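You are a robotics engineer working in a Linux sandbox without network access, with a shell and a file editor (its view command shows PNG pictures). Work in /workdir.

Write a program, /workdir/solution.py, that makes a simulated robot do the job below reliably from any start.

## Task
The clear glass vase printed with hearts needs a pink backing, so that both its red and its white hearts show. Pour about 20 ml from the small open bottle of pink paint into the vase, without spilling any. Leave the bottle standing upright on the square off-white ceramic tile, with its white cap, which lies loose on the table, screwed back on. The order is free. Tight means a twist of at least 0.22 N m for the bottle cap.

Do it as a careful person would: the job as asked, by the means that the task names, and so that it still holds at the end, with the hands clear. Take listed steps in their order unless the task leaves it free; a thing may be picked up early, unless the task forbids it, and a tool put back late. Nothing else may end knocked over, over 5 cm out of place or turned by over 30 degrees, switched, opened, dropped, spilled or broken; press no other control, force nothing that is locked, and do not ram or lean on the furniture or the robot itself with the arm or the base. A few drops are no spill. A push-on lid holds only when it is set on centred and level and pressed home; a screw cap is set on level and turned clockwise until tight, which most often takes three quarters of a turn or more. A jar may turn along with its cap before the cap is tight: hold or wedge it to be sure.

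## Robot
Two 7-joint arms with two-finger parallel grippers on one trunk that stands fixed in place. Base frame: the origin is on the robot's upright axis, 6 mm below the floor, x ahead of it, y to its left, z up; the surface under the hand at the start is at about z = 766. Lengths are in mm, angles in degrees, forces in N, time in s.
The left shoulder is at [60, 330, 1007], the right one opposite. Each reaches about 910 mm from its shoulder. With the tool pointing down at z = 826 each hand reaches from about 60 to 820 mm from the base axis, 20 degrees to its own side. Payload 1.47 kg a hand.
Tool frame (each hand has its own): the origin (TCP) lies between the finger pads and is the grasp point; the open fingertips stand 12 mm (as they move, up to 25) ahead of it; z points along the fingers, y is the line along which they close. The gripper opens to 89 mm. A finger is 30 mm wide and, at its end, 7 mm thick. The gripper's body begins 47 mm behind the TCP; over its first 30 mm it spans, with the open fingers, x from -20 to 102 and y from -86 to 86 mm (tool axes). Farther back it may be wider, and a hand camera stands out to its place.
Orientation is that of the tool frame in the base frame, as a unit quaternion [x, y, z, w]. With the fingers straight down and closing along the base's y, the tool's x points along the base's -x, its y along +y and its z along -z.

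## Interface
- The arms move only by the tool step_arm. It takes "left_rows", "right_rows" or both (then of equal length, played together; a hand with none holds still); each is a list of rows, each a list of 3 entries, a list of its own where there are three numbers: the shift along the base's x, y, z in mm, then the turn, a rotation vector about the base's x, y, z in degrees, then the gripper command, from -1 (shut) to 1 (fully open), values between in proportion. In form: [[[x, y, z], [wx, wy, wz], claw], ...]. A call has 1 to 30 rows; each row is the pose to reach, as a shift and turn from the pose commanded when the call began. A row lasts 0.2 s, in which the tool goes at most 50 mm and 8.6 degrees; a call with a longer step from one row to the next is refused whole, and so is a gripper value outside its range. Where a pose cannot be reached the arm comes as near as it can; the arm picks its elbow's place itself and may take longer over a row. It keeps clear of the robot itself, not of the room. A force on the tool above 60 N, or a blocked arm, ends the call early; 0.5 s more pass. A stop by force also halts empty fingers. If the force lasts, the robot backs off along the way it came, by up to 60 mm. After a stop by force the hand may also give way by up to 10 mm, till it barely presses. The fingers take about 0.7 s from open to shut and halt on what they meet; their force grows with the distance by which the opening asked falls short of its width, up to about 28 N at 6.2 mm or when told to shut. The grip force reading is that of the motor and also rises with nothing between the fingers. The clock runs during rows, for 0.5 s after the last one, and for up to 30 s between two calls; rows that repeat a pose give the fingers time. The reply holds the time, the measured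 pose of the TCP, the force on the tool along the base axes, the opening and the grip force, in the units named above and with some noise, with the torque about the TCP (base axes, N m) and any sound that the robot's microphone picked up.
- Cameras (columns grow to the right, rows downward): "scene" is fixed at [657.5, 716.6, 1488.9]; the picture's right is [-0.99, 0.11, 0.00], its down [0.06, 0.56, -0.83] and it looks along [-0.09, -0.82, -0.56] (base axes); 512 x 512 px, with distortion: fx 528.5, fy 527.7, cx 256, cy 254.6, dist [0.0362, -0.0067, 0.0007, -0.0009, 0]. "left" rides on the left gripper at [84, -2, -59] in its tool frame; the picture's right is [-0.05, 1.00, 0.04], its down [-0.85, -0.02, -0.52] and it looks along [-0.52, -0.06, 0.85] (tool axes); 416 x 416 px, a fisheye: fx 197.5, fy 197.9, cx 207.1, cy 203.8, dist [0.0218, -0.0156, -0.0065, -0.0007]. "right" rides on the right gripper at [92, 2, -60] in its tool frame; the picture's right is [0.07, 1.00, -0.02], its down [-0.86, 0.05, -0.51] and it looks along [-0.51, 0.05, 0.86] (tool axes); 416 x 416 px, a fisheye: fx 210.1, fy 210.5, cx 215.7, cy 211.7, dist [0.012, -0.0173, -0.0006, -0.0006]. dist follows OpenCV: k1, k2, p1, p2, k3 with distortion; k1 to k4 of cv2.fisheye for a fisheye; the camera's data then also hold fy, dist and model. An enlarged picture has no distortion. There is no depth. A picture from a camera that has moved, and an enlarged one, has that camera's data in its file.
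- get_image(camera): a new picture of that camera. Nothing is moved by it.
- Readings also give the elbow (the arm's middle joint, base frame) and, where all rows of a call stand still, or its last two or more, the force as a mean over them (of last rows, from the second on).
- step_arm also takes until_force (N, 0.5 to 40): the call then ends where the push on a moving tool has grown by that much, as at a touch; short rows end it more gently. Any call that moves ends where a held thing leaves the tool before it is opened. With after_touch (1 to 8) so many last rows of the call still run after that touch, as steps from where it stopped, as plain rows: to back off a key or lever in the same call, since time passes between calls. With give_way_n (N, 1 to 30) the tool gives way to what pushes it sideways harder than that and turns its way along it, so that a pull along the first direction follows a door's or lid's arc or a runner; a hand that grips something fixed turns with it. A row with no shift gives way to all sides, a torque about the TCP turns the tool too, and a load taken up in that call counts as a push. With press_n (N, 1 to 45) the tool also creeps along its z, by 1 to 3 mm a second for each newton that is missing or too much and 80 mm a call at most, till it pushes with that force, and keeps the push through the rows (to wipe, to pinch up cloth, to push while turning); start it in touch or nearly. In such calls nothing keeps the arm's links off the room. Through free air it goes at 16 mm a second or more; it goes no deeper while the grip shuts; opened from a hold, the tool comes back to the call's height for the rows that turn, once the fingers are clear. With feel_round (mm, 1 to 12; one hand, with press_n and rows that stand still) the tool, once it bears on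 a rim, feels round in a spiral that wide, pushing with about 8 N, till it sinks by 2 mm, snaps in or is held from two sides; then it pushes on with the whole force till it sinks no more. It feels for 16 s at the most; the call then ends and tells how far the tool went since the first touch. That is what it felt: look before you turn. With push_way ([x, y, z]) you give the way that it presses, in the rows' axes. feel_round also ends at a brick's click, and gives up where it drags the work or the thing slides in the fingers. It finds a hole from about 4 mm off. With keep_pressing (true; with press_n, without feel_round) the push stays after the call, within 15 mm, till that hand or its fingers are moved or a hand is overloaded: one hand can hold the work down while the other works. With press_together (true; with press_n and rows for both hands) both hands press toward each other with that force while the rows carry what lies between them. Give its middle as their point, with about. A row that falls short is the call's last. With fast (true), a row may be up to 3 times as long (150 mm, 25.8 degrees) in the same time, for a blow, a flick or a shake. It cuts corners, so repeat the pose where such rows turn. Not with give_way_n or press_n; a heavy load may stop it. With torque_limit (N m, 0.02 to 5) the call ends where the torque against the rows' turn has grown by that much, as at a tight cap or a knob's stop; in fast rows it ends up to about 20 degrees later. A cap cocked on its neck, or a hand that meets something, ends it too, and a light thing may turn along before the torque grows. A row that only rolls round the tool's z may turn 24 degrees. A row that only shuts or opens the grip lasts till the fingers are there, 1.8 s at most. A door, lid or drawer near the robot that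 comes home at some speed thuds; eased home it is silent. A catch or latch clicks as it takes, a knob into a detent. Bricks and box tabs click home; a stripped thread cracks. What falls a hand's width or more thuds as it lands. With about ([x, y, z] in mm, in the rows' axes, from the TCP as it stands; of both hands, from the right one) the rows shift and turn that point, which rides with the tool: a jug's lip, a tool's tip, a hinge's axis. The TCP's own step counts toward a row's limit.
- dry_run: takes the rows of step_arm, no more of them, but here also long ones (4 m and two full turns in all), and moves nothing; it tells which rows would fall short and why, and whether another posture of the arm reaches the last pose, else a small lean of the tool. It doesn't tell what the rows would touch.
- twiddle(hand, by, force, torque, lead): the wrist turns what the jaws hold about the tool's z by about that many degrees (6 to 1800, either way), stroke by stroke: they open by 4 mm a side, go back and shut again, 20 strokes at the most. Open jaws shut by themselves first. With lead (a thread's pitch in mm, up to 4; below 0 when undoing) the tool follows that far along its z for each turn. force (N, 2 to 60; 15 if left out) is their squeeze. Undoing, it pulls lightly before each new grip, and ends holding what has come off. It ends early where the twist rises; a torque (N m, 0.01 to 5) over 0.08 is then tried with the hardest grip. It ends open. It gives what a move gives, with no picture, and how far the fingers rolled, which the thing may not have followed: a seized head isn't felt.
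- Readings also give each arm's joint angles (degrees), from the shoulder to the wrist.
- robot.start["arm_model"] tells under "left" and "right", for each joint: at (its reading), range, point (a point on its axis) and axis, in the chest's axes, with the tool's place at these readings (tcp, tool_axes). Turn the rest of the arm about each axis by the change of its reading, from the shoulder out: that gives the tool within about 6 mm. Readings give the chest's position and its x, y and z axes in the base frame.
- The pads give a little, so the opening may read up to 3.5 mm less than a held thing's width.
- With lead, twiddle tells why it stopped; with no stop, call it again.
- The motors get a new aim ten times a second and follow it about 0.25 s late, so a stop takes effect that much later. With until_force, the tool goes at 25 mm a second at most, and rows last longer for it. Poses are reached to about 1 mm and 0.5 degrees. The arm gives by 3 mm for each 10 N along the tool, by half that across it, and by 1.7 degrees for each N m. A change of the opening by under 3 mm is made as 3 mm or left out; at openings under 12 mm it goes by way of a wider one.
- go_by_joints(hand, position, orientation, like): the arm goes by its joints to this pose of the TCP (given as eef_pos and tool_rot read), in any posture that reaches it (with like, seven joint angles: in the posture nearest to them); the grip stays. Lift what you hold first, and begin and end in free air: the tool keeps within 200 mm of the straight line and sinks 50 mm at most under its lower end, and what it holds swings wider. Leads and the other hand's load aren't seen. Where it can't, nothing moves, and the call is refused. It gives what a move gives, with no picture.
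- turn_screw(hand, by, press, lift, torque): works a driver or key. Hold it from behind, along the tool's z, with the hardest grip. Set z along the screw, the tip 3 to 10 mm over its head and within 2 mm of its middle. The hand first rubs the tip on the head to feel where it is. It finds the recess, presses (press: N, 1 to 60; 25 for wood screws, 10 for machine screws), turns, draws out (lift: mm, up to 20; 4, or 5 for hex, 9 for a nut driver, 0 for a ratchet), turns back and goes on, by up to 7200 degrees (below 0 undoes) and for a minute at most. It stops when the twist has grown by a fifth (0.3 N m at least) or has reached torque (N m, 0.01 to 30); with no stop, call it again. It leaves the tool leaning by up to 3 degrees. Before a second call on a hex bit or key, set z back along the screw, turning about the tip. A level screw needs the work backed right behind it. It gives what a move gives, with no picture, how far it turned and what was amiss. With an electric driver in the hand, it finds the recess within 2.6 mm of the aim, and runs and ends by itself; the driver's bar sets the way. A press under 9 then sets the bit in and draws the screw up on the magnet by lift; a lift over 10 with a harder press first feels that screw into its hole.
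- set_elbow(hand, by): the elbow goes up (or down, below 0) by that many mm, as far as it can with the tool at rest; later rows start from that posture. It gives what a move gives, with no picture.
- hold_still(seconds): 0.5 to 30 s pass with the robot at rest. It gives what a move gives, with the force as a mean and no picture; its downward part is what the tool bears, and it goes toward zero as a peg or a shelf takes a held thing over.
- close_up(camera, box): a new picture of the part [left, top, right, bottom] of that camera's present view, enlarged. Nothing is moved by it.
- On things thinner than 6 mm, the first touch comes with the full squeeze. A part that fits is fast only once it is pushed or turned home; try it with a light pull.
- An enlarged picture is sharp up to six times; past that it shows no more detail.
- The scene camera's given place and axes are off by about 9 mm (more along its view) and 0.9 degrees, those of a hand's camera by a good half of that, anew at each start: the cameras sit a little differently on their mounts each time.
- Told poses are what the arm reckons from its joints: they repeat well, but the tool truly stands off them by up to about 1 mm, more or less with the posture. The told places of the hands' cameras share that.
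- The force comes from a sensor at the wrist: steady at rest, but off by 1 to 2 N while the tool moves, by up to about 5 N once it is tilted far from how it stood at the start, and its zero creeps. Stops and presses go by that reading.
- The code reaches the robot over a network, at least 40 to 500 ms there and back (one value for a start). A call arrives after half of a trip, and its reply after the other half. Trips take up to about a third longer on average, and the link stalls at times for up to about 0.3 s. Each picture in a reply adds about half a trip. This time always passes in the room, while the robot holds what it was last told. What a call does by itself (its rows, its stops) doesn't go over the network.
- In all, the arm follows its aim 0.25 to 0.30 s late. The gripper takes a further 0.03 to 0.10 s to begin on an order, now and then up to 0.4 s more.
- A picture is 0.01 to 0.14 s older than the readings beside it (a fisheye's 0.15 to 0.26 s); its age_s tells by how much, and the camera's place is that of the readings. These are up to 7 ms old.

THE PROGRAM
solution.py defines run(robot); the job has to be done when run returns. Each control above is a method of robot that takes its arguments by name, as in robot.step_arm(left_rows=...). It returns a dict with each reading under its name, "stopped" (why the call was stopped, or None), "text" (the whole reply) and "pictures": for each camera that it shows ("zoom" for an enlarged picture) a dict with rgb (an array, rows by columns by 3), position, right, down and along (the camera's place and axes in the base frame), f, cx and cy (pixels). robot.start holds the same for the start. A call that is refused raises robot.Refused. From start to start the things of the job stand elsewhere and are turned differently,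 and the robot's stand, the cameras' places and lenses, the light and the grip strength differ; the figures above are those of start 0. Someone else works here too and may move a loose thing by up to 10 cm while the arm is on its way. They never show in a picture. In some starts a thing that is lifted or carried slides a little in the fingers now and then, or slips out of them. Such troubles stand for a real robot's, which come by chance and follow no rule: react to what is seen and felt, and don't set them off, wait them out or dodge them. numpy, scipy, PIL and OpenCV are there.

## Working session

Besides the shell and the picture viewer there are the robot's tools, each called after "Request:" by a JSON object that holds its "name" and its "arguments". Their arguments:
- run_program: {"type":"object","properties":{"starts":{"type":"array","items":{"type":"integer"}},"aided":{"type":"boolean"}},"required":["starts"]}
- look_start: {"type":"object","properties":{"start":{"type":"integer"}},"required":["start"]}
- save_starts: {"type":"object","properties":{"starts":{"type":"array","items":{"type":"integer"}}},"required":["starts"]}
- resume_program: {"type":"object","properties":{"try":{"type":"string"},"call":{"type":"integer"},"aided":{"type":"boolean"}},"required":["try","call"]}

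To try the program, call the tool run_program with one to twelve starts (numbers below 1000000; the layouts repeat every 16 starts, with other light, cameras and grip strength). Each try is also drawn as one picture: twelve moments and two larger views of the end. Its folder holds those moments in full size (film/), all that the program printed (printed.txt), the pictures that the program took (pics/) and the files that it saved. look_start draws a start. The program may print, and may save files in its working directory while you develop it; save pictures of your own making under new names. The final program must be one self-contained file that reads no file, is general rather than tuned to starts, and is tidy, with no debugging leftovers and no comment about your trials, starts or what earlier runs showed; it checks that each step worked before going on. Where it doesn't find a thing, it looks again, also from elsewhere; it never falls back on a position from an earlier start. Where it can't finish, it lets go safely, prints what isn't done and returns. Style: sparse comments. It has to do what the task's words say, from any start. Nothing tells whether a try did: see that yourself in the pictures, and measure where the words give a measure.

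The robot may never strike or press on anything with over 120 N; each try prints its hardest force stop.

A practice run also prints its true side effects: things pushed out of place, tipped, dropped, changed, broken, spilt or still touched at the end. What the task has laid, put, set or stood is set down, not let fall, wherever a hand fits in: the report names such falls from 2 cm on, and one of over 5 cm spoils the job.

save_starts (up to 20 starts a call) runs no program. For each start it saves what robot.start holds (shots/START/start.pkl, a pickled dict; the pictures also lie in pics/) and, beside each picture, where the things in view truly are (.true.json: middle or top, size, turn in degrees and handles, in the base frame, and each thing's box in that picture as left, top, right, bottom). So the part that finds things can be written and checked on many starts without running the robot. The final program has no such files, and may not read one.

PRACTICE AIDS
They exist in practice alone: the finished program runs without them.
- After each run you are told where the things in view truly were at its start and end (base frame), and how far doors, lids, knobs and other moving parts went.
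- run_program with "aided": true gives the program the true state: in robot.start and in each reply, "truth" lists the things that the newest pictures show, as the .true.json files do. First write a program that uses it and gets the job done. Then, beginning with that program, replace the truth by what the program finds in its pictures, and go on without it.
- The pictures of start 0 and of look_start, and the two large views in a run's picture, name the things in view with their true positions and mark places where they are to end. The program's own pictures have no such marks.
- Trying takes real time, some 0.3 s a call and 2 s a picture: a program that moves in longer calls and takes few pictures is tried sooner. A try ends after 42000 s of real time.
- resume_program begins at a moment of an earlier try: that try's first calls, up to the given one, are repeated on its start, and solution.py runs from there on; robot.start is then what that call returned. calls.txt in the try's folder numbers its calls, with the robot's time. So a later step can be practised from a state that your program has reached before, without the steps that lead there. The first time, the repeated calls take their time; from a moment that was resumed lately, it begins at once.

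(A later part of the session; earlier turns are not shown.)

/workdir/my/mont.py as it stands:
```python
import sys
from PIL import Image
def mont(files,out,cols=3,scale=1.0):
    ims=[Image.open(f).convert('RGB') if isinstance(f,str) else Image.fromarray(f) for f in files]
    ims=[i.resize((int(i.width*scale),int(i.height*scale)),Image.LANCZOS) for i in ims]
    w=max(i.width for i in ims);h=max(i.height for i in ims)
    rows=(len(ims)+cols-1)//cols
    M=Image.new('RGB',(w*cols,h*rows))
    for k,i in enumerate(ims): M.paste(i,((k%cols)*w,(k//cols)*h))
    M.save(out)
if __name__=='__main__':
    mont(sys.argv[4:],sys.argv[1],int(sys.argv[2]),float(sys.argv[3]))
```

View /workdir/my/a.png

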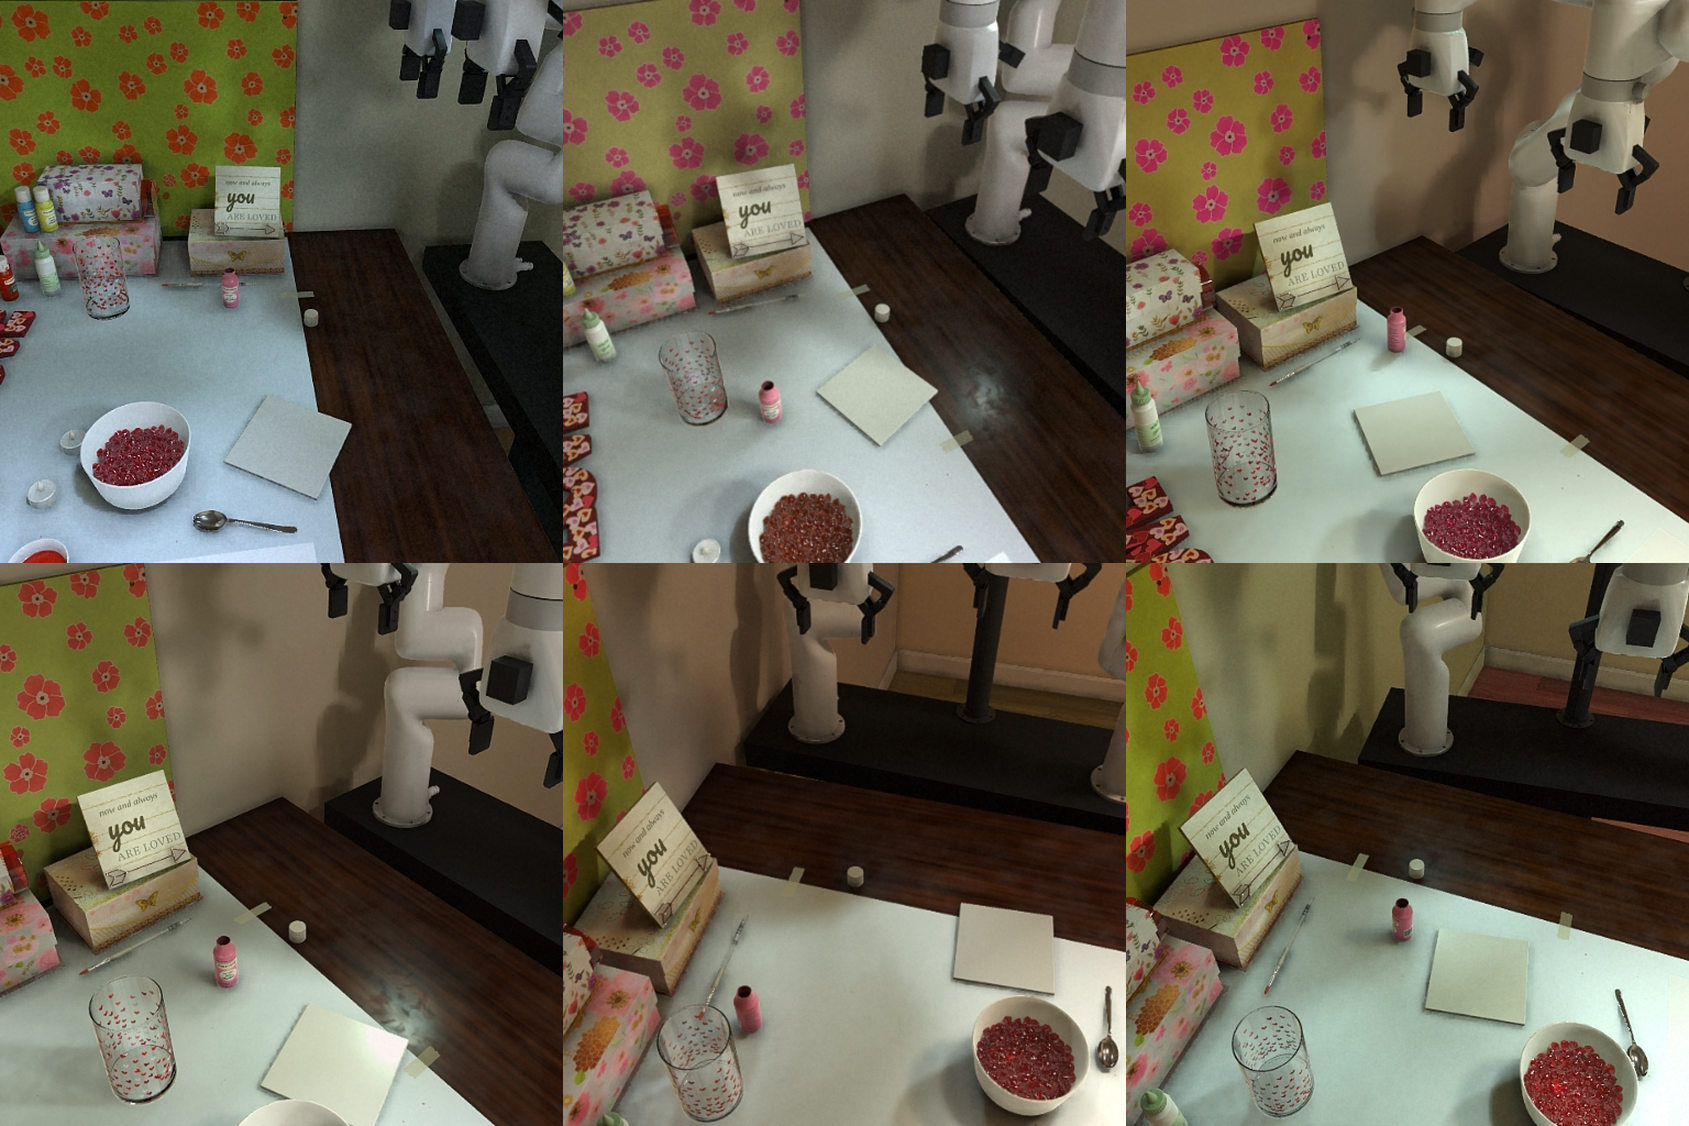

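View /workdir/my/b.png

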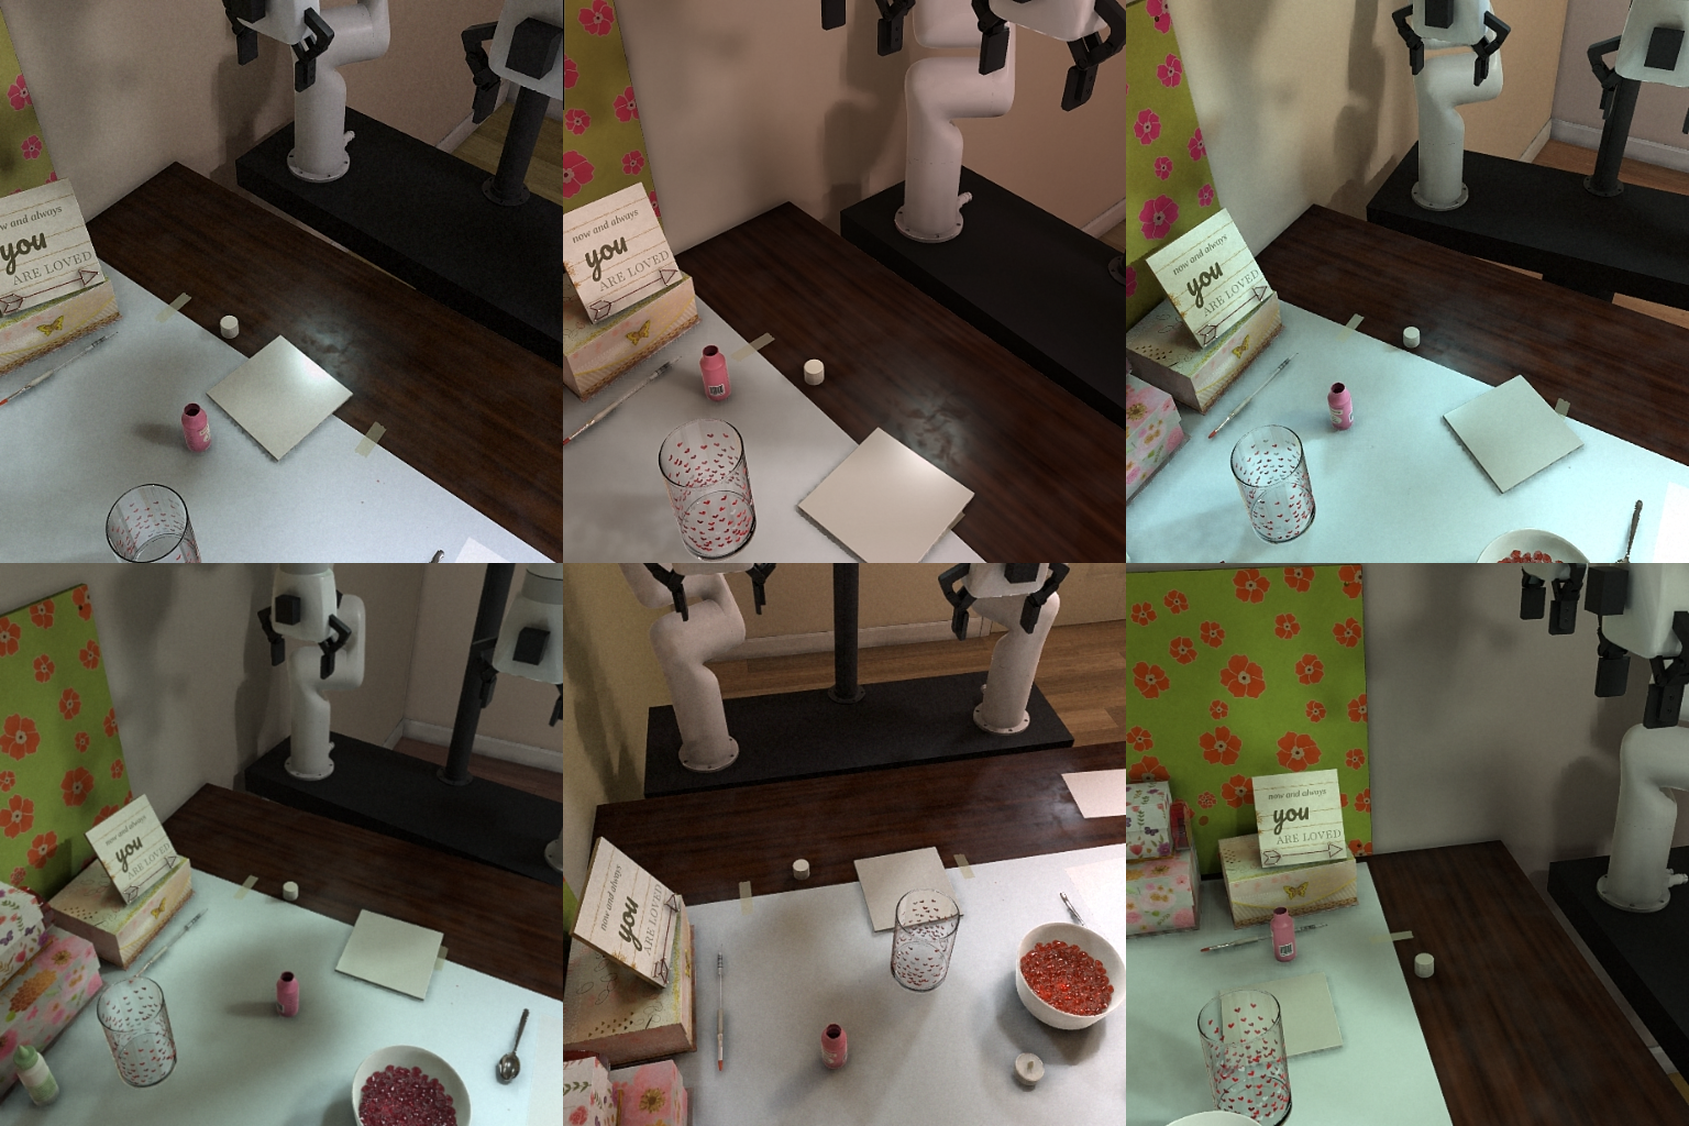

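View /workdir/my/c.png

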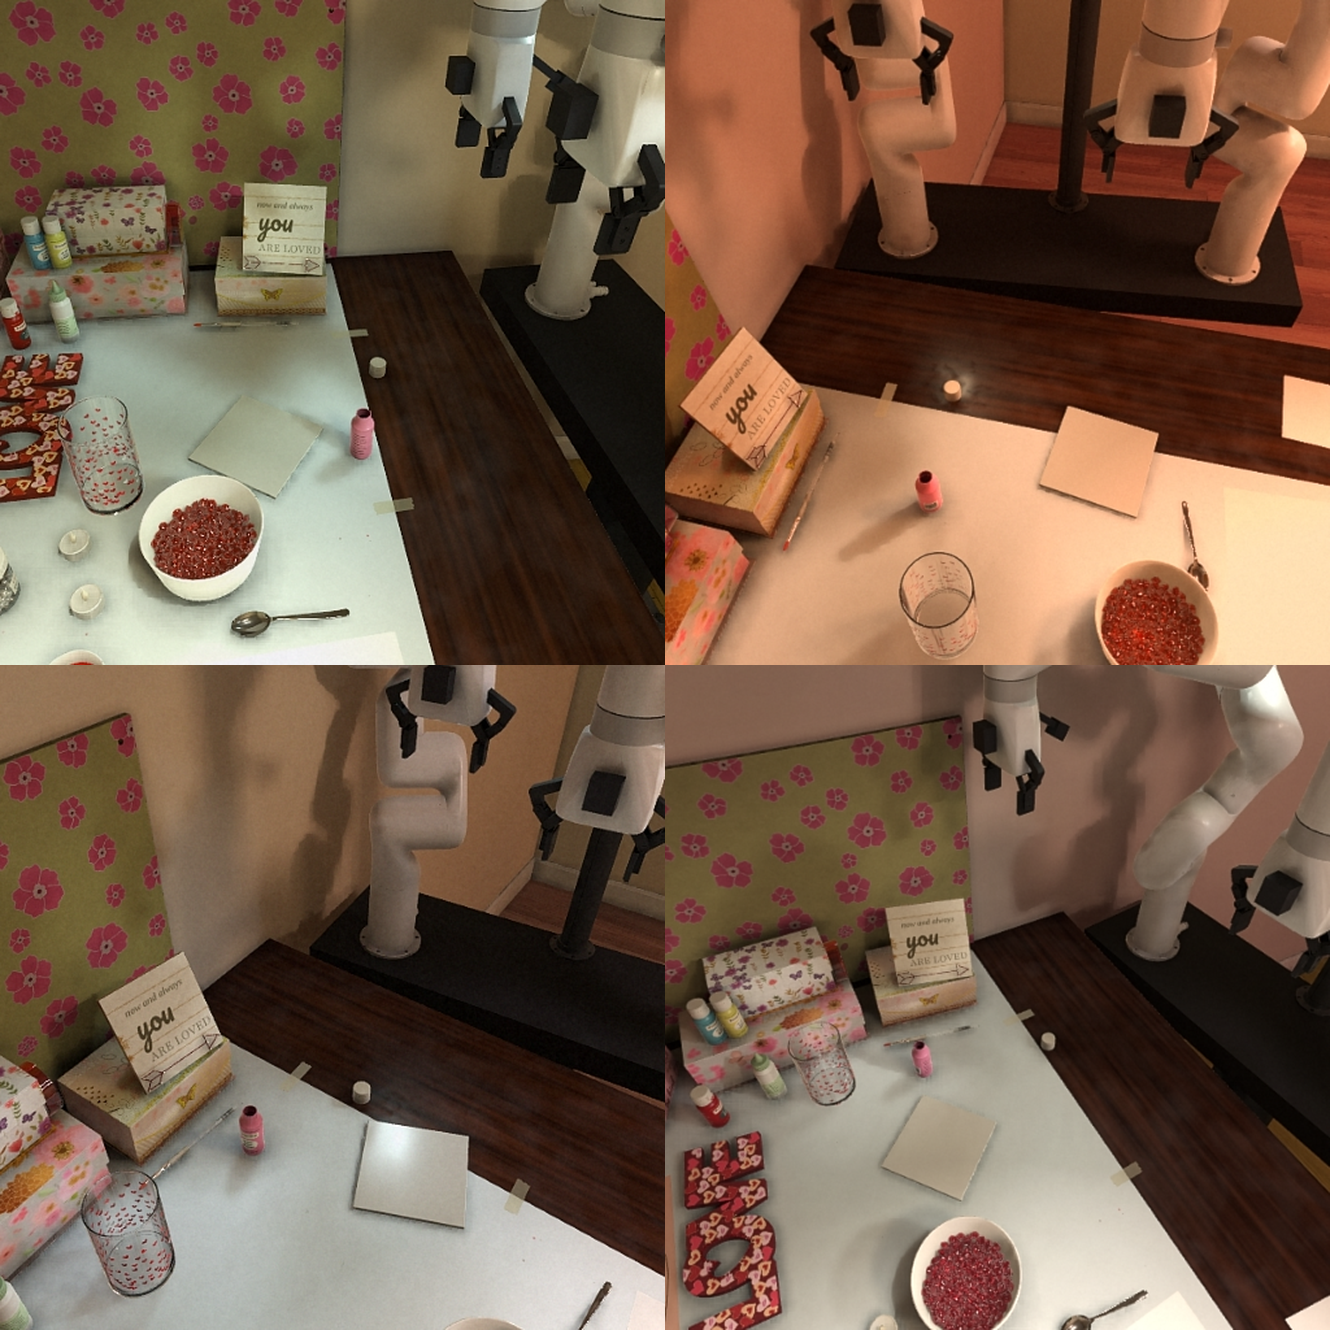

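Request:
{"name": "save_starts", "arguments": {"starts": [16,17,18,19,20,21,22,23,24,25,26,27,28,29,30,31,32,33,34,35]}}

```text
shots/16: start.pkl, pics/000_scene.true.json, pics/000_right.true.json, pics/000_left.true.json
shots/17: start.pkl, pics/000_scene.true.json, pics/000_right.true.json, pics/000_left.true.json
shots/18: start.pkl, pics/000_scene.true.json, pics/000_right.true.json, pics/000_left.true.json
shots/19: start.pkl, pics/000_scene.true.json, pics/000_right.true.json, pics/000_left.true.json
shots/20: start.pkl, pics/000_scene.true.json, pics/000_right.true.json, pics/000_left.true.json
shots/21: start.pkl, pics/000_scene.true.json, pics/000_right.true.json, pics/000_left.true.json
shots/22: start.pkl, pics/000_scene.true.json, pics/000_right.true.json, pics/000_left.true.json
shots/23: start.pkl, pics/000_scene.true.json, pics/000_right.true.json, pics/000_left.true.json
shots/24: start.pkl, pics/000_scene.true.json, pics/000_right.true.json, pics/000_left.true.json
shots/25: start.pkl, pics/000_scene.true.json, pics/000_right.true.json, pics/000_left.true.json
shots/26: start.pkl, pics/000_scene.true.json, pics/000_right.true.json, pics/000_left.true.json
shots/27: start.pkl, pics/000_scene.true.json, pics/000_right.true.json, pics/000_left.true.json
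shots/28: start.pkl, pics/000_scene.true.json, pics/000_right.true.json, pics/000_left.true.json
shots/29: start.pkl, pics/000_scene.true.json, pics/000_right.true.json, pics/000_left.true.json
shots/30: start.pkl, pics/000_scene.true.json, pics/000_right.true.json, pics/000_left.true.json
shots/31: start.pkl, pics/000_scene.true.json, pics/000_right.true.json, pics/000_left.true.json
shots/32: start.pkl, pics/000_scene.true.json, pics/000_right.true.json, pics/000_left.true.json
shots/33: start.pkl, pics/000_scene.true.json, pics/000_right.true.json, pics/000_left.true.json
shots/34: start.pkl, pics/000_scene.true.json, pics/000_right.true.json, pics/000_left.true.json
shots/35: start.pkl, pics/000_scene.true.json, pics/000_right.true.json, pics/000_left.true.json
```

```bash
cd /workdir; cat > my/tr.py <<'E'
import json,pickle
def truth(s):
    seen={}
    for c in ['scene','left','right']:
        d=json.load(open(f'/workdir/shots/{s}/pics/000_{c}.true.json'))
        for t in d['things']: seen.setdefault(t['name'],t)
    return seen
def start(s): return pickle.load(open(f'/workdir/shots/{s}/start.pkl','rb'))
E
cd my; python3 -c "
from tr import *
for s in sorted(range(36),key=lambda s:s%16):
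    t=truth(s); d=start(s)
    print(s,[ (t[k]['centre'],t[k]['size'][::2],t[k]['tilt']) if k in t else None for k in ['paint bottle','heart print vase','ceramic tile','bottle cap']], d['pictures']['scene']['position'], d['right_eef_pos'])
" | sed 's/\.0//g'
cat > /workdir/solution.py <<'E'
import numpy as np
def run(robot):
    s=robot.start
    print(s.get('truth'))
    T={t['name']:t for t in s['truth']}
    r=robot.hold_still(seconds=2)
    print(r['text']); print(r.keys())
    r=robot.hold_still(seconds=10)
    print(r['text'])
    for box in ([190,335,270,415],[70,280,200,410],[250,245,335,330],[300,0,512,212]):
        r=robot.close_up(camera='scene',box=box)
    print(r['text'],{k:(v if k!='rgb' else v.shape) for k,v in r['pictures']['zoom'].items()})
    r=robot.step_arm(right_rows=[[[0,0,-10],[0,0,0],1]]*3)
    print(r['text'],r['pictures'].keys())
    r=robot.dry_run(right_rows=[[[700,0,-300],[0,0,0],1]])
    print(r['text'],r.keys())
E
```

```text
0 [([648, -239, 807], [33, 83], 0), ([894, -250, 839], [85, 146], 0), ([570, 128, 769], [150, 6], 0), None] [ 657.5  716.6 1488.9] [327.9, -215.1, 1214.8]
16 [([648, -239, 807], [33, 83], 0), ([894, -250, 839], [85, 146], 0), ([570, 128, 769], [150, 6], 0), None] [ 656.8  624.5 1610.7] [317.5, -228.6, 1195.7]
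32 [([648, -239, 807], [33, 83], 0), ([894, -250, 839], [85, 146], 0), ([570, 128, 769], [150, 6], 0), ([494, -164, 778], [27, 24], 0)] [1180.4  448.6 1451. ] [370.2, -330.9, 1144.2]
1 [([720, -84, 797], [33, 83], 0), ([816, -155, 829], [85, 146], 0), ([542, -43, 759], [150, 6], 0), ([443, -193, 768], [27, 24], 0)] [ 855.5  441.4 1571.3] [348.8, -178.3, 1157.6]
17 [([720, -83, 797], [33, 83], 0), ([816, -154, 829], [85, 146], 0), ([542, -43, 759], [150, 6], 0), ([443, -193, 768], [27, 24], 0)] [1178.7  216.2 1440. ] [341.7, -191, 1179.7]
33 [([720, -83, 797], [33, 83], 0), ([816, -154, 829], [85, 146], 0), ([542, -43, 759], [150, 6], 0), ([443, -193, 768], [27, 24], 0)] [ 700.5  601.5 1489.4] [340.7, -193.3, 1167.5]
2 [([522, -279, 811], [33, 83], 0), ([909, -197, 843], [85, 146], 0), ([659, -108, 773], [150, 6], 0), ([459, -197, 782], [27, 24], 0)] [1328.2  518.3 1638.4] [365.7, -342, 1150.1]
18 [([522, -279, 811], [33, 83], 0), ([909, -197, 843], [85, 146], 0), ([659, -108, 773], [150, 6], 0), None] [ 906.4  424.5 1503.2] [415, -354.5, 1213.5]
34 [([522, -279, 811], [33, 83], 0), ([909, -197, 843], [85, 146], 0), ([659, -108, 773], [150, 6], 0), ([459, -197, 782], [27, 24], 0)] [ 857.7  390.1 1584.2] [357.2, -340.7, 1188.4]
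3 [([625, -165, 797], [33, 83], 0), ([805, -98, 829], [85, 146], 0), ([598, 48, 759], [150, 6], 0), None] [ 975.9  435.4 1492.5] [329.2, -212.2, 1231]
19 [([625, -165, 797], [33, 83], 0), ([805, -98, 829], [85, 146], 0), ([598, 48, 759], [150, 6], 0), None] [1113.3   63.6 1566.1] [340.1, -193.7, 1209.6]
35 [([625, -165, 797], [33, 83], 0), ([805, -98, 829], [85, 146], 0), ([598, 48, 759], [150, 6], 0), ([484, -169, 768], [27, 24], 0)] [ 838.   398.7 1582.3] [368.6, -279.6, 1135.8]
4 [([794, -160, 795], [33, 83], 0), ([903, -166, 826], [85, 146], 0), ([549, 164, 757], [150, 6], 0), ([487, -102, 766], [27, 24], 0)] [1226.2  132.  1603.6] [349.3, -177, 1140.2]
20 [([794, -160, 795], [33, 83], 0), ([903, -166, 826], [85, 146], 0), ([549, 164, 757], [150, 6], 0), ([487, -102, 766], [27, 24], 0)] [1178.7   33.  1661.6] [351.8, -172, 1176.6]
5 [([611, -249, 801], [33, 83], 0), ([897, -347, 833], [85, 146], 0), ([659, -114, 763], [150, 6], 0), ([475, -257, 772], [27, 24], 0)] [1199.6  -96.5 1615.7] [294.6, -258.6, 1180]
21 [([611, -249, 801], [33, 83], 0), ([897, -346, 833], [85, 146], 0), ([659, -114, 763], [150, 6], 0), None] [1270.4  -50.4 1536.3] [291.4, -260.8, 1190.9]
6 [([665, -43, 809], [33, 83], 0), ([812, 54, 840], [85, 146], 0), ([536, -11, 770], [150, 6], 0), ([500, -146, 779], [27, 24], 0)] [ 941.4  370.8 1609.8] [352.2, -173.2, 1146.3]
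22 [([665, -43, 809], [33, 83], 0), ([812, 54, 840], [85, 146], 0), ([536, -11, 770], [150, 6], 0), None] [ 987.8  618.1 1861.8] [342.5, -190.4, 1223.8]
7 [([575, -222, 796], [33, 83], 0), ([681, -49, 827], [85, 146], 0), ([512, 51, 758], [150, 6], 0), None] [ 836.3  383.5 1506.8] [330.5, -209.9, 1204.9]
23 [([575, -222, 796], [33, 83], 0), ([681, -49, 827], [85, 146], 0), ([512, 51, 758], [150, 6], 0), None] [1033.5  256.2 1411.2] [329.2, -211.4, 1197.9]
8 [([689, -251, 797], [33, 83], 0), ([851, -256, 829], [85, 146], 0), ([608, -9, 759], [150, 6], 0), ([500, -216, 768], [27, 24], 0)] [1172.3   74.3 1576.4] [318.9, -228.6, 1161.9]
24 [([689, -251, 797], [33, 83], 0), ([851, -256, 829], [85, 146], 0), ([608, -9, 759], [150, 6], 0), None] [1109.8  135.2 1647. ] [287.3, -265.2, 1239.7]
9 [([715, 37, 811], [33, 83], 0), ([902, -82, 842], [85, 146], 0), ([523, 122, 773], [150, 6], 0), ([502, -98, 782], [27, 24], 0)] [1164.9  340.3 1557.5] [350.8, -173.8, 1156.9]
25 [([715, 37, 811], [33, 83], 0), ([902, -82, 842], [85, 146], 0), ([523, 122, 773], [150, 6], 0), ([502, -98, 782], [27, 24], 0)] [ 978.9  351.1 1698.3] [365, -142.2, 1179.8]
10 [([767, -179, 804], [33, 83], 0), ([658, -31, 835], [85, 146], 0), ([506, -10, 765], [150, 6], 0), ([442, -180, 774], [27, 24], 0)] [1059.7 -217.7 1561.1] [306.3, -244.1, 1184.1]
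26 [([767, -179, 804], [33, 83], 0), ([658, -31, 835], [85, 146], 0), ([506, -10, 765], [150, 6], 0), ([442, -180, 774], [27, 24], 0)] [ 825.3  423.1 1541.3] [325.4, -218.4, 1174.2]
11 [([678, -253, 807], [33, 83], 0), ([728, 27, 838], [85, 146], 0), ([695, -119, 768], [150, 6], 0), None] [ 665.7  595.5 1407.3] [306.1, -244.3, 1248]
27 [([678, -253, 807], [33, 83], 0), ([728, 27, 838], [85, 146], 0), ([695, -119, 768], [150, 6], 0), None] [ 879.7  303.3 1615.7] [325.9, -217.6, 1219]
12 [([537, 11, 797], [33, 83], 0), ([894, 32, 828], [85, 146], 0), ([688, -26, 758], [150, 6], 0), ([472, -157, 767], [27, 24], 0)] [ 712.5  630.8 1514.6] [368.1, -133.3, 1156.1]
28 [([537, 11, 797], [33, 83], 0), ([894, 32, 828], [85, 146], 0), ([688, -26, 758], [150, 6], 0), None] [1239.1 -196.2 1490.2] [349.7, -176.2, 1239.3]
13 [([655, -160, 809], [33, 83], 0), ([821, -106, 840], [85, 146], 0), ([552, 87, 770], [150, 6], 0), None] [1056.5   15.7 1651. ] [312.5, -235.2, 1228.9]
29 [([655, -160, 809], [33, 83], 0), ([821, -106, 840], [85, 146], 0), ([552, 87, 770], [150, 6], 0), ([460, -161, 779], [27, 24], 0)] [1162.6  270.4 1453.3] [326.9, -216, 1186.4]
14 [([641, -275, 803], [33, 83], 0), ([861, -295, 834], [85, 146], 0), ([562, -55, 764], [150, 6], 0), None] [1122.1  112.5 1606.2] [252.4, -198, 1229.7]
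30 [([641, -275, 803], [33, 83], 0), ([861, -295, 834], [85, 146], 0), ([562, -55, 764], [150, 6], 0), None] [ 860.9  218.6 1693.1] [442.8, -421.8, 1187.6]
15 [([704, -290, 795], [33, 83], 0), ([865, -349, 826], [85, 146], 0), ([750, -137, 756], [150, 6], 0), None] [ 895.9  280.3 1612.3] [431.8, -411.2, 1198.6]
31 [([704, -290, 795], [33, 83], 0), ([865, -349, 826], [85, 146], 0), ([750, -137, 756], [150, 6], 0), None] [1193.4  -81.9 1567.8] [398.9, -429.5, 1171.6]
```

Request:
{"name": "run_program", "arguments": {"starts": [1], "aided": true}}

```text
start 1: the program ran to its end; ended at 15 s after 8 calls; force stops 0; side effects: none; picture: runs/003_start1/film.png
truly, at the start (base frame, mm): paint bottle middle [720.0, -84.0, 797.0], turned 165.0 degrees; heart print vase middle [816.0, -155.0, 829.0], turned 35.0 degrees; ceramic tile middle [542.0, -43.0, 759.0], turned 108.0 degrees; bottle cap middle [443.0, -193.0, 768.0], turned -114.0 degrees; string art plaque middle [589.0, -412.0, 919.0], turned 171.0 degrees
truly, at the end (base frame, mm): paint bottle middle [720.0, -84.0, 797.0], turned 165.0 degrees; heart print vase middle [816.0, -155.0, 829.0], turned 35.0 degrees; ceramic tile middle [542.0, -43.0, 759.0], turned 108.0 degrees; bottle cap middle [443.0, -193.0, 768.0], turned -114.0 degrees; string art plaque middle [589.0, -412.0, 919.0], turned 171.0 degrees
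ontact_force', 'left_mean force', 'left_torque', 'left_finger_gap', 'left_gripper_force', 'left_joint angles', 'left_elbow', 'right_eef_pos', 'right_tool_rot', 'right_contact_force', 'right_mean force', 'right_torque', 'right_finger_gap', 'right_gripper_force', 'right_joint angles', 'right_elbow', 'chest position', 'chest axes', 'truth', 'pictures'])
clock: 13.2
left_eef_pos: [382.1, 87.1, 1181.9]
left_tool_rot: [0.0, 1.0, 0.0, 0.0]
left_contact_force: [0.2, 0.0, 0.1]
left_mean force: [0.05, -0.01, 0.0]
left_torque: [0.01, 0.03, 0.0]
left_finger_gap: 88.8
left_gripper_force: 0.0
left_joint angles: [43.8, -10.4, -5.8, 92.4, -1.1, 97.9, -142.0]
left_elbow: [62.3, 334.9, 1304.8]
right_eef_pos: [348.8, -178.3, 1157.7]
right_tool_rot: [0.0, 1.0, 0.0, 0.0]
right_contact_force: [0.0, 0.1, 0.1]
right_mean force: [0.01, 0.08, 0.02]
right_torque: [-0.02, 0.0, 0.0]
right_finger_gap: 88.8
right_gripper_force: 0.1
right_joint angles: [53.6, -28.1, -17.5, 110.3, -8.3, 96.6, -142.9]
right_elbow: [17.0, -415.0, 1289.0]
chest position: [0.1, 0.1, 1006.8]
chest axes: [[1.0, 0.0, 0.0], [0.0, 1.0, 0.0], [0.0, 0.0, 1.0]]
2.43 times; it has an f, cx and cy of its own {'position': array([ 855.5,  441.4, 1571.3]), 'right': array([-0.8872,  0.4615,  0.    ]), 'down': array([ 0.3104,  0.5968, -0.7399]), 'along': array([-0.3414, -0.6564, -0.6727]), 'f': 1259.0, 'cx': -115.3, 'cy': 611.6, 'age_s': 0.05, 'rgb': (512, 512, 3)}
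clock: 15.1
left_eef_pos: [382.1, 87.1, 1181.9]
left_tool_rot: [0.0, 1.0, 0.0, 0.0]
left_contact_force: [0.1, 0.0, 0.1]
left_mean force: [0.1, -0.02, 0.05]
left_torque: [0.0, 0.03, -0.01]
left_finger_gap: 88.8
left_gripper_force: 0.1
left_joint angles: [43.8, -10.4, -5.8, 92.4, -1.1, 97.9, -142.0]
left_elbow: [62.3, 334.9, 1304.8]
right_eef_pos: [348.7, -178.1, 1148.1]
right_tool_rot: [0.0, 1.0, 0.0, 0.0]
right_contact_force: [0.1, 0.1, 0.2]
right_mean force: [0.12, 0.1, -0.07]
right_torque: [-0.01, 0.02, 0.0]
right_finger_gap: 88.8
right_gripper_force: 0.0
right_joint angles: [53.5, -28.7, -17.5, 112.4, -8.4, 95.1, -142.7]
right_elbow: [15.1, -417.1, 1288.0]
right joints allow a turn about the tool's z of: [360.0, -100.0]
chest position: [0.1, 0.1, 1006.8]
chest axes: [[1.0, 0.0, 0.0], [0.0, 1.0, 0.0], [0.0, 0.0, 1.0]] dict_keys([])
right hand would fall short: row 1 (row 1: the arm is stretched; short by 346.0 mm and 0.0 degrees; no clear posture reaches the last pose from here) dict_keys(['stopped', 'text', 'right hand would fall short', 'truth', 'pictures'])
```

```bash
cd /workdir; ls runs runs/003_start1 runs/003_start1/pics; cat runs/003_start1/calls.txt; grep mean runs/003_start1/printed.txt | cut -c1-100; python3 my/mont.py my/a.png 2 1.2 runs/003_start1/pics/*zoom*.png
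```

```text
runs:
003_start1

runs/003_start1:
calls.txt
film
film.png
pics
printed.txt
solution.py

runs/003_start1/pics:
000_left.json
000_left.png
000_right.json
000_right.png
000_scene.json
000_scene.png
004_zoom.json
004_zoom.png
005_zoom.json
005_zoom.png
006_zoom.json
006_zoom.png
007_zoom.json
007_zoom.png
1 2.6 s hold_still
2 13.2 s hold_still
3 13.3 s close_up
4 13.4 s close_up
5 13.6 s close_up
6 13.8 s close_up
7 15.1 s step_arm
8 15.2 s dry_run
left_mean force: [0.06, -0.07, -0.05]
right_mean force: [-0.02, 0.0, 0.01]
dict_keys(['stopped', 'text', 'clock', 'left_eef_pos', 'left_tool_rot', 'left_contact_force', 'left_
left_mean force: [0.05, -0.01, 0.0]
right_mean force: [0.01, 0.08, 0.02]
left_mean force: [0.1, -0.02, 0.05]
right_mean force: [0.12, 0.1, -0.07]
```

View /workdir/my/a.png

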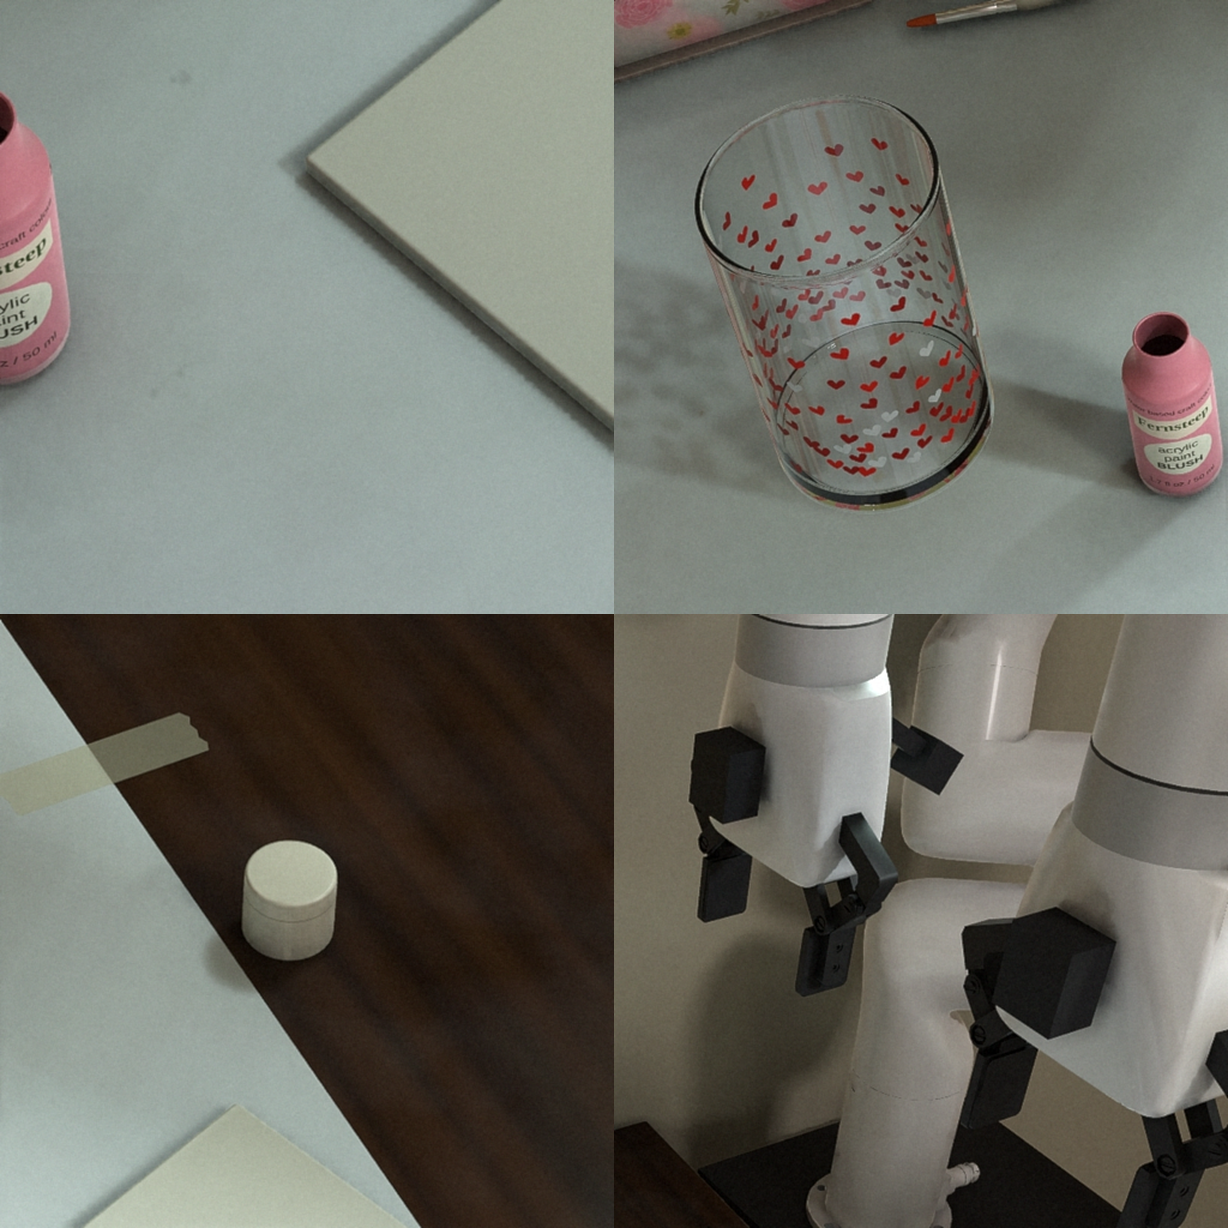

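```bash
cd /workdir; cat > my/lib0.py <<'E'
import numpy as np, cv2, json, pickle
from scipy.spatial.transform import Rotation as Rot
UP=np.array([0,0,1.0])
def unit(v):
    v=np.asarray(v,float); return v/np.linalg.norm(v,axis=-1,keepdims=True)
def turn(axis,deg): return Rot.from_rotvec(unit(axis)*np.radians(deg)).as_matrix()
def rotvec(R): return np.degrees(Rot.from_matrix(R).as_rotvec())
def heading(d): return np.array([np.cos(np.radians(d)),np.sin(np.radians(d)),0])
def tool(yaw,dip):
    "fingers toward yaw, dip below level; camera on top"
    h=heading(yaw); c,s=np.cos(np.radians(dip)),np.sin(np.radians(dip))
    z=c*h-s*UP; x=s*h+c*UP
    return np.column_stack([x,np.cross(z,x),z])
class Bot:
    def __init__(s,robot):
        s.r=robot; s.last=dict(robot.start); s.claw={h:(1 if robot.start[h+'_gripper_force']<5 else -1) for h in('left','right')}
    def note(s,r):
        s.last.update(r); 
        if r.get('stopped'): print('STOP',r['stopped'])
        return r
    def pose(s,h): return np.array(s.last[h+'_eef_pos']),Rot.from_quat(s.last[h+'_tool_rot']).as_matrix()
    def rows(s,h,poses,p0,R0,claw): return [[(p-p0).tolist(),rotvec(R@R0.T).tolist(),claw] for p,R in poses]
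    def follow(s,h,poses,**kw):
        p0,R0=s.pose(h)
        for i in range(0,len(poses),18):
            part=poses[i:i+18]
            r=s.note(s.r.step_arm(**{h+'_rows':s.rows(h,part,p0,R0,s.claw[h])},**kw))
            if r['stopped']: break
            p0,R0=part[-1]
        return r
    def move(s,h,p,R=None,step=40,ang=7,**kw):
        p0,R0=s.pose(h); p=np.array(p,float)
        if R is None: R=R0
        w=rotvec(R@R0.T); n=int(max(1,np.ceil(np.linalg.norm(p-p0)/step),np.ceil(np.linalg.norm(w)/ang)))
        r=s.follow(h,[(p0+(p-p0)*k/n,Rot.from_rotvec(np.radians(w*k/n)).as_matrix()@R0) for k in range(1,n+1)],**kw)
        p1,R1=s.pose(h)
        e=np.linalg.norm(p1-p),np.linalg.norm(rotvec(R@R1.T))
        if e[0]>2 or e[1]>1.5: print('MISS',h,np.round(e,1),np.round(p),s.last[h+'_joint angles'])
        return r
    def grip(s,h,c):
        s.claw[h]=c
        return s.note(s.r.step_arm(**{h+'_rows':[[[0,0,0],[0,0,0],c]]*2}))
    def joints(s,h,p,R,like=None):
        kw={} if like is None else {'like':list(like)}
        return s.note(s.r.go_by_joints(hand=h,position=list(map(float,p)),orientation=Rot.from_matrix(R).as_quat().tolist(),**kw))
    def pic(s,c): return s.r.get_image(camera=c)['pictures'][c]
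    def cam(s,c):
        st=s.r.start; d=dict(st['pictures'][c]) if c in st['pictures'] else None
        if not hasattr(s,'cams'): s.cams={}
        if c not in s.cams:
            if d is None: d=s.pic(c); st=s.last
            s.cams[c]=(d,None if c=='scene' else (np.array(st[c+'_eef_pos']),Rot.from_quat(st[c+'_tool_rot']).as_matrix()))
        d,ref=s.cams[c]; d=dict(d)
        if ref is not None:
            p,R=s.pose(c); D=R@ref[1].T
            d['position']=p+D@(d['position']-ref[0])
            for k in('right','down','along'): d[k]=D@d[k]
        return d
    def zoom(s,c,P,half):
        d=s.cam(c); u=project(d,P); k=d['f']*half/np.linalg.norm(np.array(P)-d['position'])
        n=d['rgb'].shape[0]; k=min(k,n/2-1); u=np.clip(u,k,n-k)
        r=s.r.close_up(camera=c,box=[int(round(v)) for v in(u[0]-k,u[1]-k,u[0]+k,u[1]+k)])
        s.truth=r.get('truth')
        return r['pictures']['zoom']
def project(c,P):
    q=(np.asarray(P,float)-c['position'])@np.array([c['right'],c['down'],c['along']]).T
    m=c.get('model')
    if m=='fisheye':
        r=np.hypot(q[...,0],q[...,1])+1e-9; t=np.arctan2(r,q[...,2]); k=c['dist']
        td=t*(1+k[0]*t**2+k[1]*t**4+k[2]*t**6+k[3]*t**8); x,y=q[...,0]*td/r,q[...,1]*td/r
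    else:
        x,y=q[...,0]/q[...,2],q[...,1]/q[...,2]
        if m:
            k1,k2,p1,p2,k3=c['dist']; r=x*x+y*y; g=1+k1*r+k2*r*r+k3*r**3
            x,y=x*g+2*p1*x*y+p2*(r+2*x*x),y*g+p1*(r+2*y*y)+2*p2*x*y
    return np.stack([c['f']*x+c['cx'],c.get('fy',c['f'])*y+c['cy']],-1)
E
cat > my/e1.py <<'E'
def run(robot):
    b=Bot(robot)
    for c in('left','right','scene'): b.cam(c)
    r=b.joints('right',[450,-150,1100],tool(0,90)); print(r['text'])
    b.grip('right',-0.26)
    r=b.joints('left',[450,230,1080],tool(-90,0)); print(r['text'])
    b.zoom('left',[450,-150,1180],130)
    print(b.pose('right'))
    b.move('right',[450,-150,1100],tool(-90,90))
    b.zoom('left',[450,-150,1180],130)
    print(b.pose('right'),b.last['right_finger_gap'])
    b.grip('right',1)
    b.zoom('left',[450,-150,1180],130)
    b.zoom('left',[450,-150,1280],300)
E
cat my/lib0.py my/e1.py > solution.py
```

```text
(no output)
```

Request:
{"name": "run_program", "arguments": {"starts": [1], "aided": true}}

```text
start 1: the program ran to its end; ended at 13 s after 9 calls; force stops 0; side effects: none; picture: runs/004_start1/film.png
truly, at the start (base frame, mm): paint bottle middle [720.0, -84.0, 797.0], turned 165.0 degrees; heart print vase middle [816.0, -155.0, 829.0], turned 35.0 degrees; ceramic tile middle [542.0, -43.0, 759.0], turned 108.0 degrees; bottle cap middle [443.0, -193.0, 768.0], turned -114.0 degrees; string art plaque middle [589.0, -412.0, 919.0], turned 171.0 degrees
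truly, at the end (base frame, mm): paint bottle middle [720.0, -84.0, 797.0], turned 165.0 degrees; heart print vase middle [816.0, -155.0, 829.0], turned 35.0 degrees; ceramic tile middle [542.0, -43.0, 759.0], turned 108.0 degrees; bottle cap middle [443.0, -193.0, 768.0], turned -114.0 degrees; string art plaque middle [589.0, -412.0, 919.0], turned 171.0 degrees; teaspoon middle [637.0, 237.0, 763.0], turned 0.0 degrees; butterfly box flap middle [615.0, -370.0, 812.0], turned to -0.0 degrees (shut 0.0, open 95.0); white paper sheet middle [658.0, 376.0, 756.0], its own corners [[517.0, 483.0, 756.0], [519.0, 267.0, 756.0], [798.0, 270.0, 756.0], [796.0, 486.0, 756.0]], 100% lying open; butterfly box lid middle [612.0, -444.0, 842.0], turned to -0.0 degrees (shut 0.0, open 115.0); white paper strip middle [368.0, 504.0, 756.0], its own corners [[321.0, 647.0, 756.0], [290.0, 374.0, 756.0], [415.0, 360.0, 756.0], [446.0, 633.0, 756.0]], 100% lying open; gem bowl middle [757.0, 137.0, 795.0], turned -136.0 degrees; paint brush middle [646.0, -337.0, 760.0], turned -11.0 degrees
truly, parts that move: butterfly box flap turns from 0 (shut) to 95 (open) degrees: -0 at the start, -0 to -0 on the way, -0 at the end; butterfly box lid turns from 0 (shut) to 115 (open) degrees: -0 at the start, -0 to -0 on the way, -0 at the end
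clock: 4.1
left_eef_pos: [382.1, 87.1, 1181.9]
left_tool_rot: [0.0, 1.0, 0.001, 0.0]
left_contact_force: [0.0, 0.1, -0.1]
left_torque: [-0.01, -0.01, 0.0]
left_finger_gap: 88.8
left_gripper_force: 0.1
left_joint angles: [43.8, -10.4, -5.8, 92.4, -1.1, 97.9, -142.0]
left_elbow: [63.1, 335.0, 1304.8]
right_eef_pos: [450.1, -149.8, 1100.2]
right_tool_rot: [1.0, 0.0, 0.0, 0.001]
right_contact_force: [-0.1, 0.2, -0.2]
right_torque: [-0.03, -0.02, -0.01]
right_finger_gap: 88.8
right_gripper_force: 0.1
right_joint angles: [4.1, -9.7, 18.7, 105.0, 3.0, 84.3, 22.2]
right_elbow: [58.1, -313.0, 1303.9]
chest position: [0.1, 0.1, 1006.8]
chest axes: [[1.0, 0.0, 0.0], [0.0, 1.0, 0.0], [0.0, 0.0, 1.0]]
clock: 7.9
left_eef_pos: [449.8, 230.4, 1080.2]
left_tool_rot: [0.5, -0.499, 0.5, 0.5]
left_contact_force: [-2.7, 1.7, -1.3]
left_torque: [-0.1, 0.02, 0.35]
left_finger_gap: 88.8
left_gripper_force: 0.1
left_joint angles: [-13.4, 0.9, -10.4, 130.3, 74.1, 107.9, -133.6]
left_elbow: [112.0, 352.1, 1298.9]
right_eef_pos: [450.0, -149.7, 1100.3]
right_tool_rot: [1.0, 0.0, 0.001, 0.001]
right_contact_force: [0.0, 0.1, 0.1]
right_torque: [-0.02, -0.01, 0.0]
right_finger_gap: 32.8
right_gripper_force: 0.1
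right_joint angles: [4.1, -9.7, 18.6, 105.0, 3.0, 84.3, 22.1]
right_elbow: [58.1, -313.0, 1303.9]
chest position: [0.1, 0.2, 1006.8]
chest axes: [[1.0, 0.0001, 0.0], [-0.0001, 1.0, 0.0], [0.0, 0.0, 1.0]]
(array([ 450. , -149.7, 1100.3]), array([[ 9.999980e-01, -1.999996e-06,  1.999996e-03],
       [ 1.999996e-06, -9.999980e-01, -1.999996e-03],
       [ 1.999996e-03,  1.999996e-03, -9.999960e-01]]))
(array([ 450.1, -150.4, 1099.7]), array([[ 3.00089126e-06, -9.99990997e-01,  4.24326025e-03],
       [-9.99999000e-01,  3.00089126e-06,  1.41442008e-03],
       [-1.41442008e-03, -4.24326025e-03, -9.99989997e-01]])) 32.8
```

```bash
cd /workdir; cat > my/util.py <<'E'
import sys; sys.path.insert(0,'/workdir/my')
from lib0 import *
from mont import mont
import glob
from PIL import Image
def load(f):
    c=json.load(open(f[:-4]+'.json'))
    for k in('position','right','down','along'): c[k]=np.array(c[k])
    c['rgb']=np.array(Image.open(f).convert('RGB')); return c
E
cd my; python3 - <<'E'
from util import *
fs=sorted(glob.glob('../runs/004_start1/pics/*zoom.png'))
out=[]
for f in fs:
    c=load(f); im=cv2.resize(c['rgb'],None,fx=1.5,fy=1.5); im=(255*(im/255.)**0.6).astype(np.uint8)
    for dx in range(-100,101,20):
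        for dz in range(-20,201,20):
            u=project(c,[450+dx,-150,1100+dz])*1.5
            cv2.circle(im,tuple(int(v) for v in u),2,(255,255,0) if dx%100==0 or dz%100==0 else (255,0,0),-1)
    out.append(im)
mont(out,'a.png',2)
E
```

```text
(no output)
```

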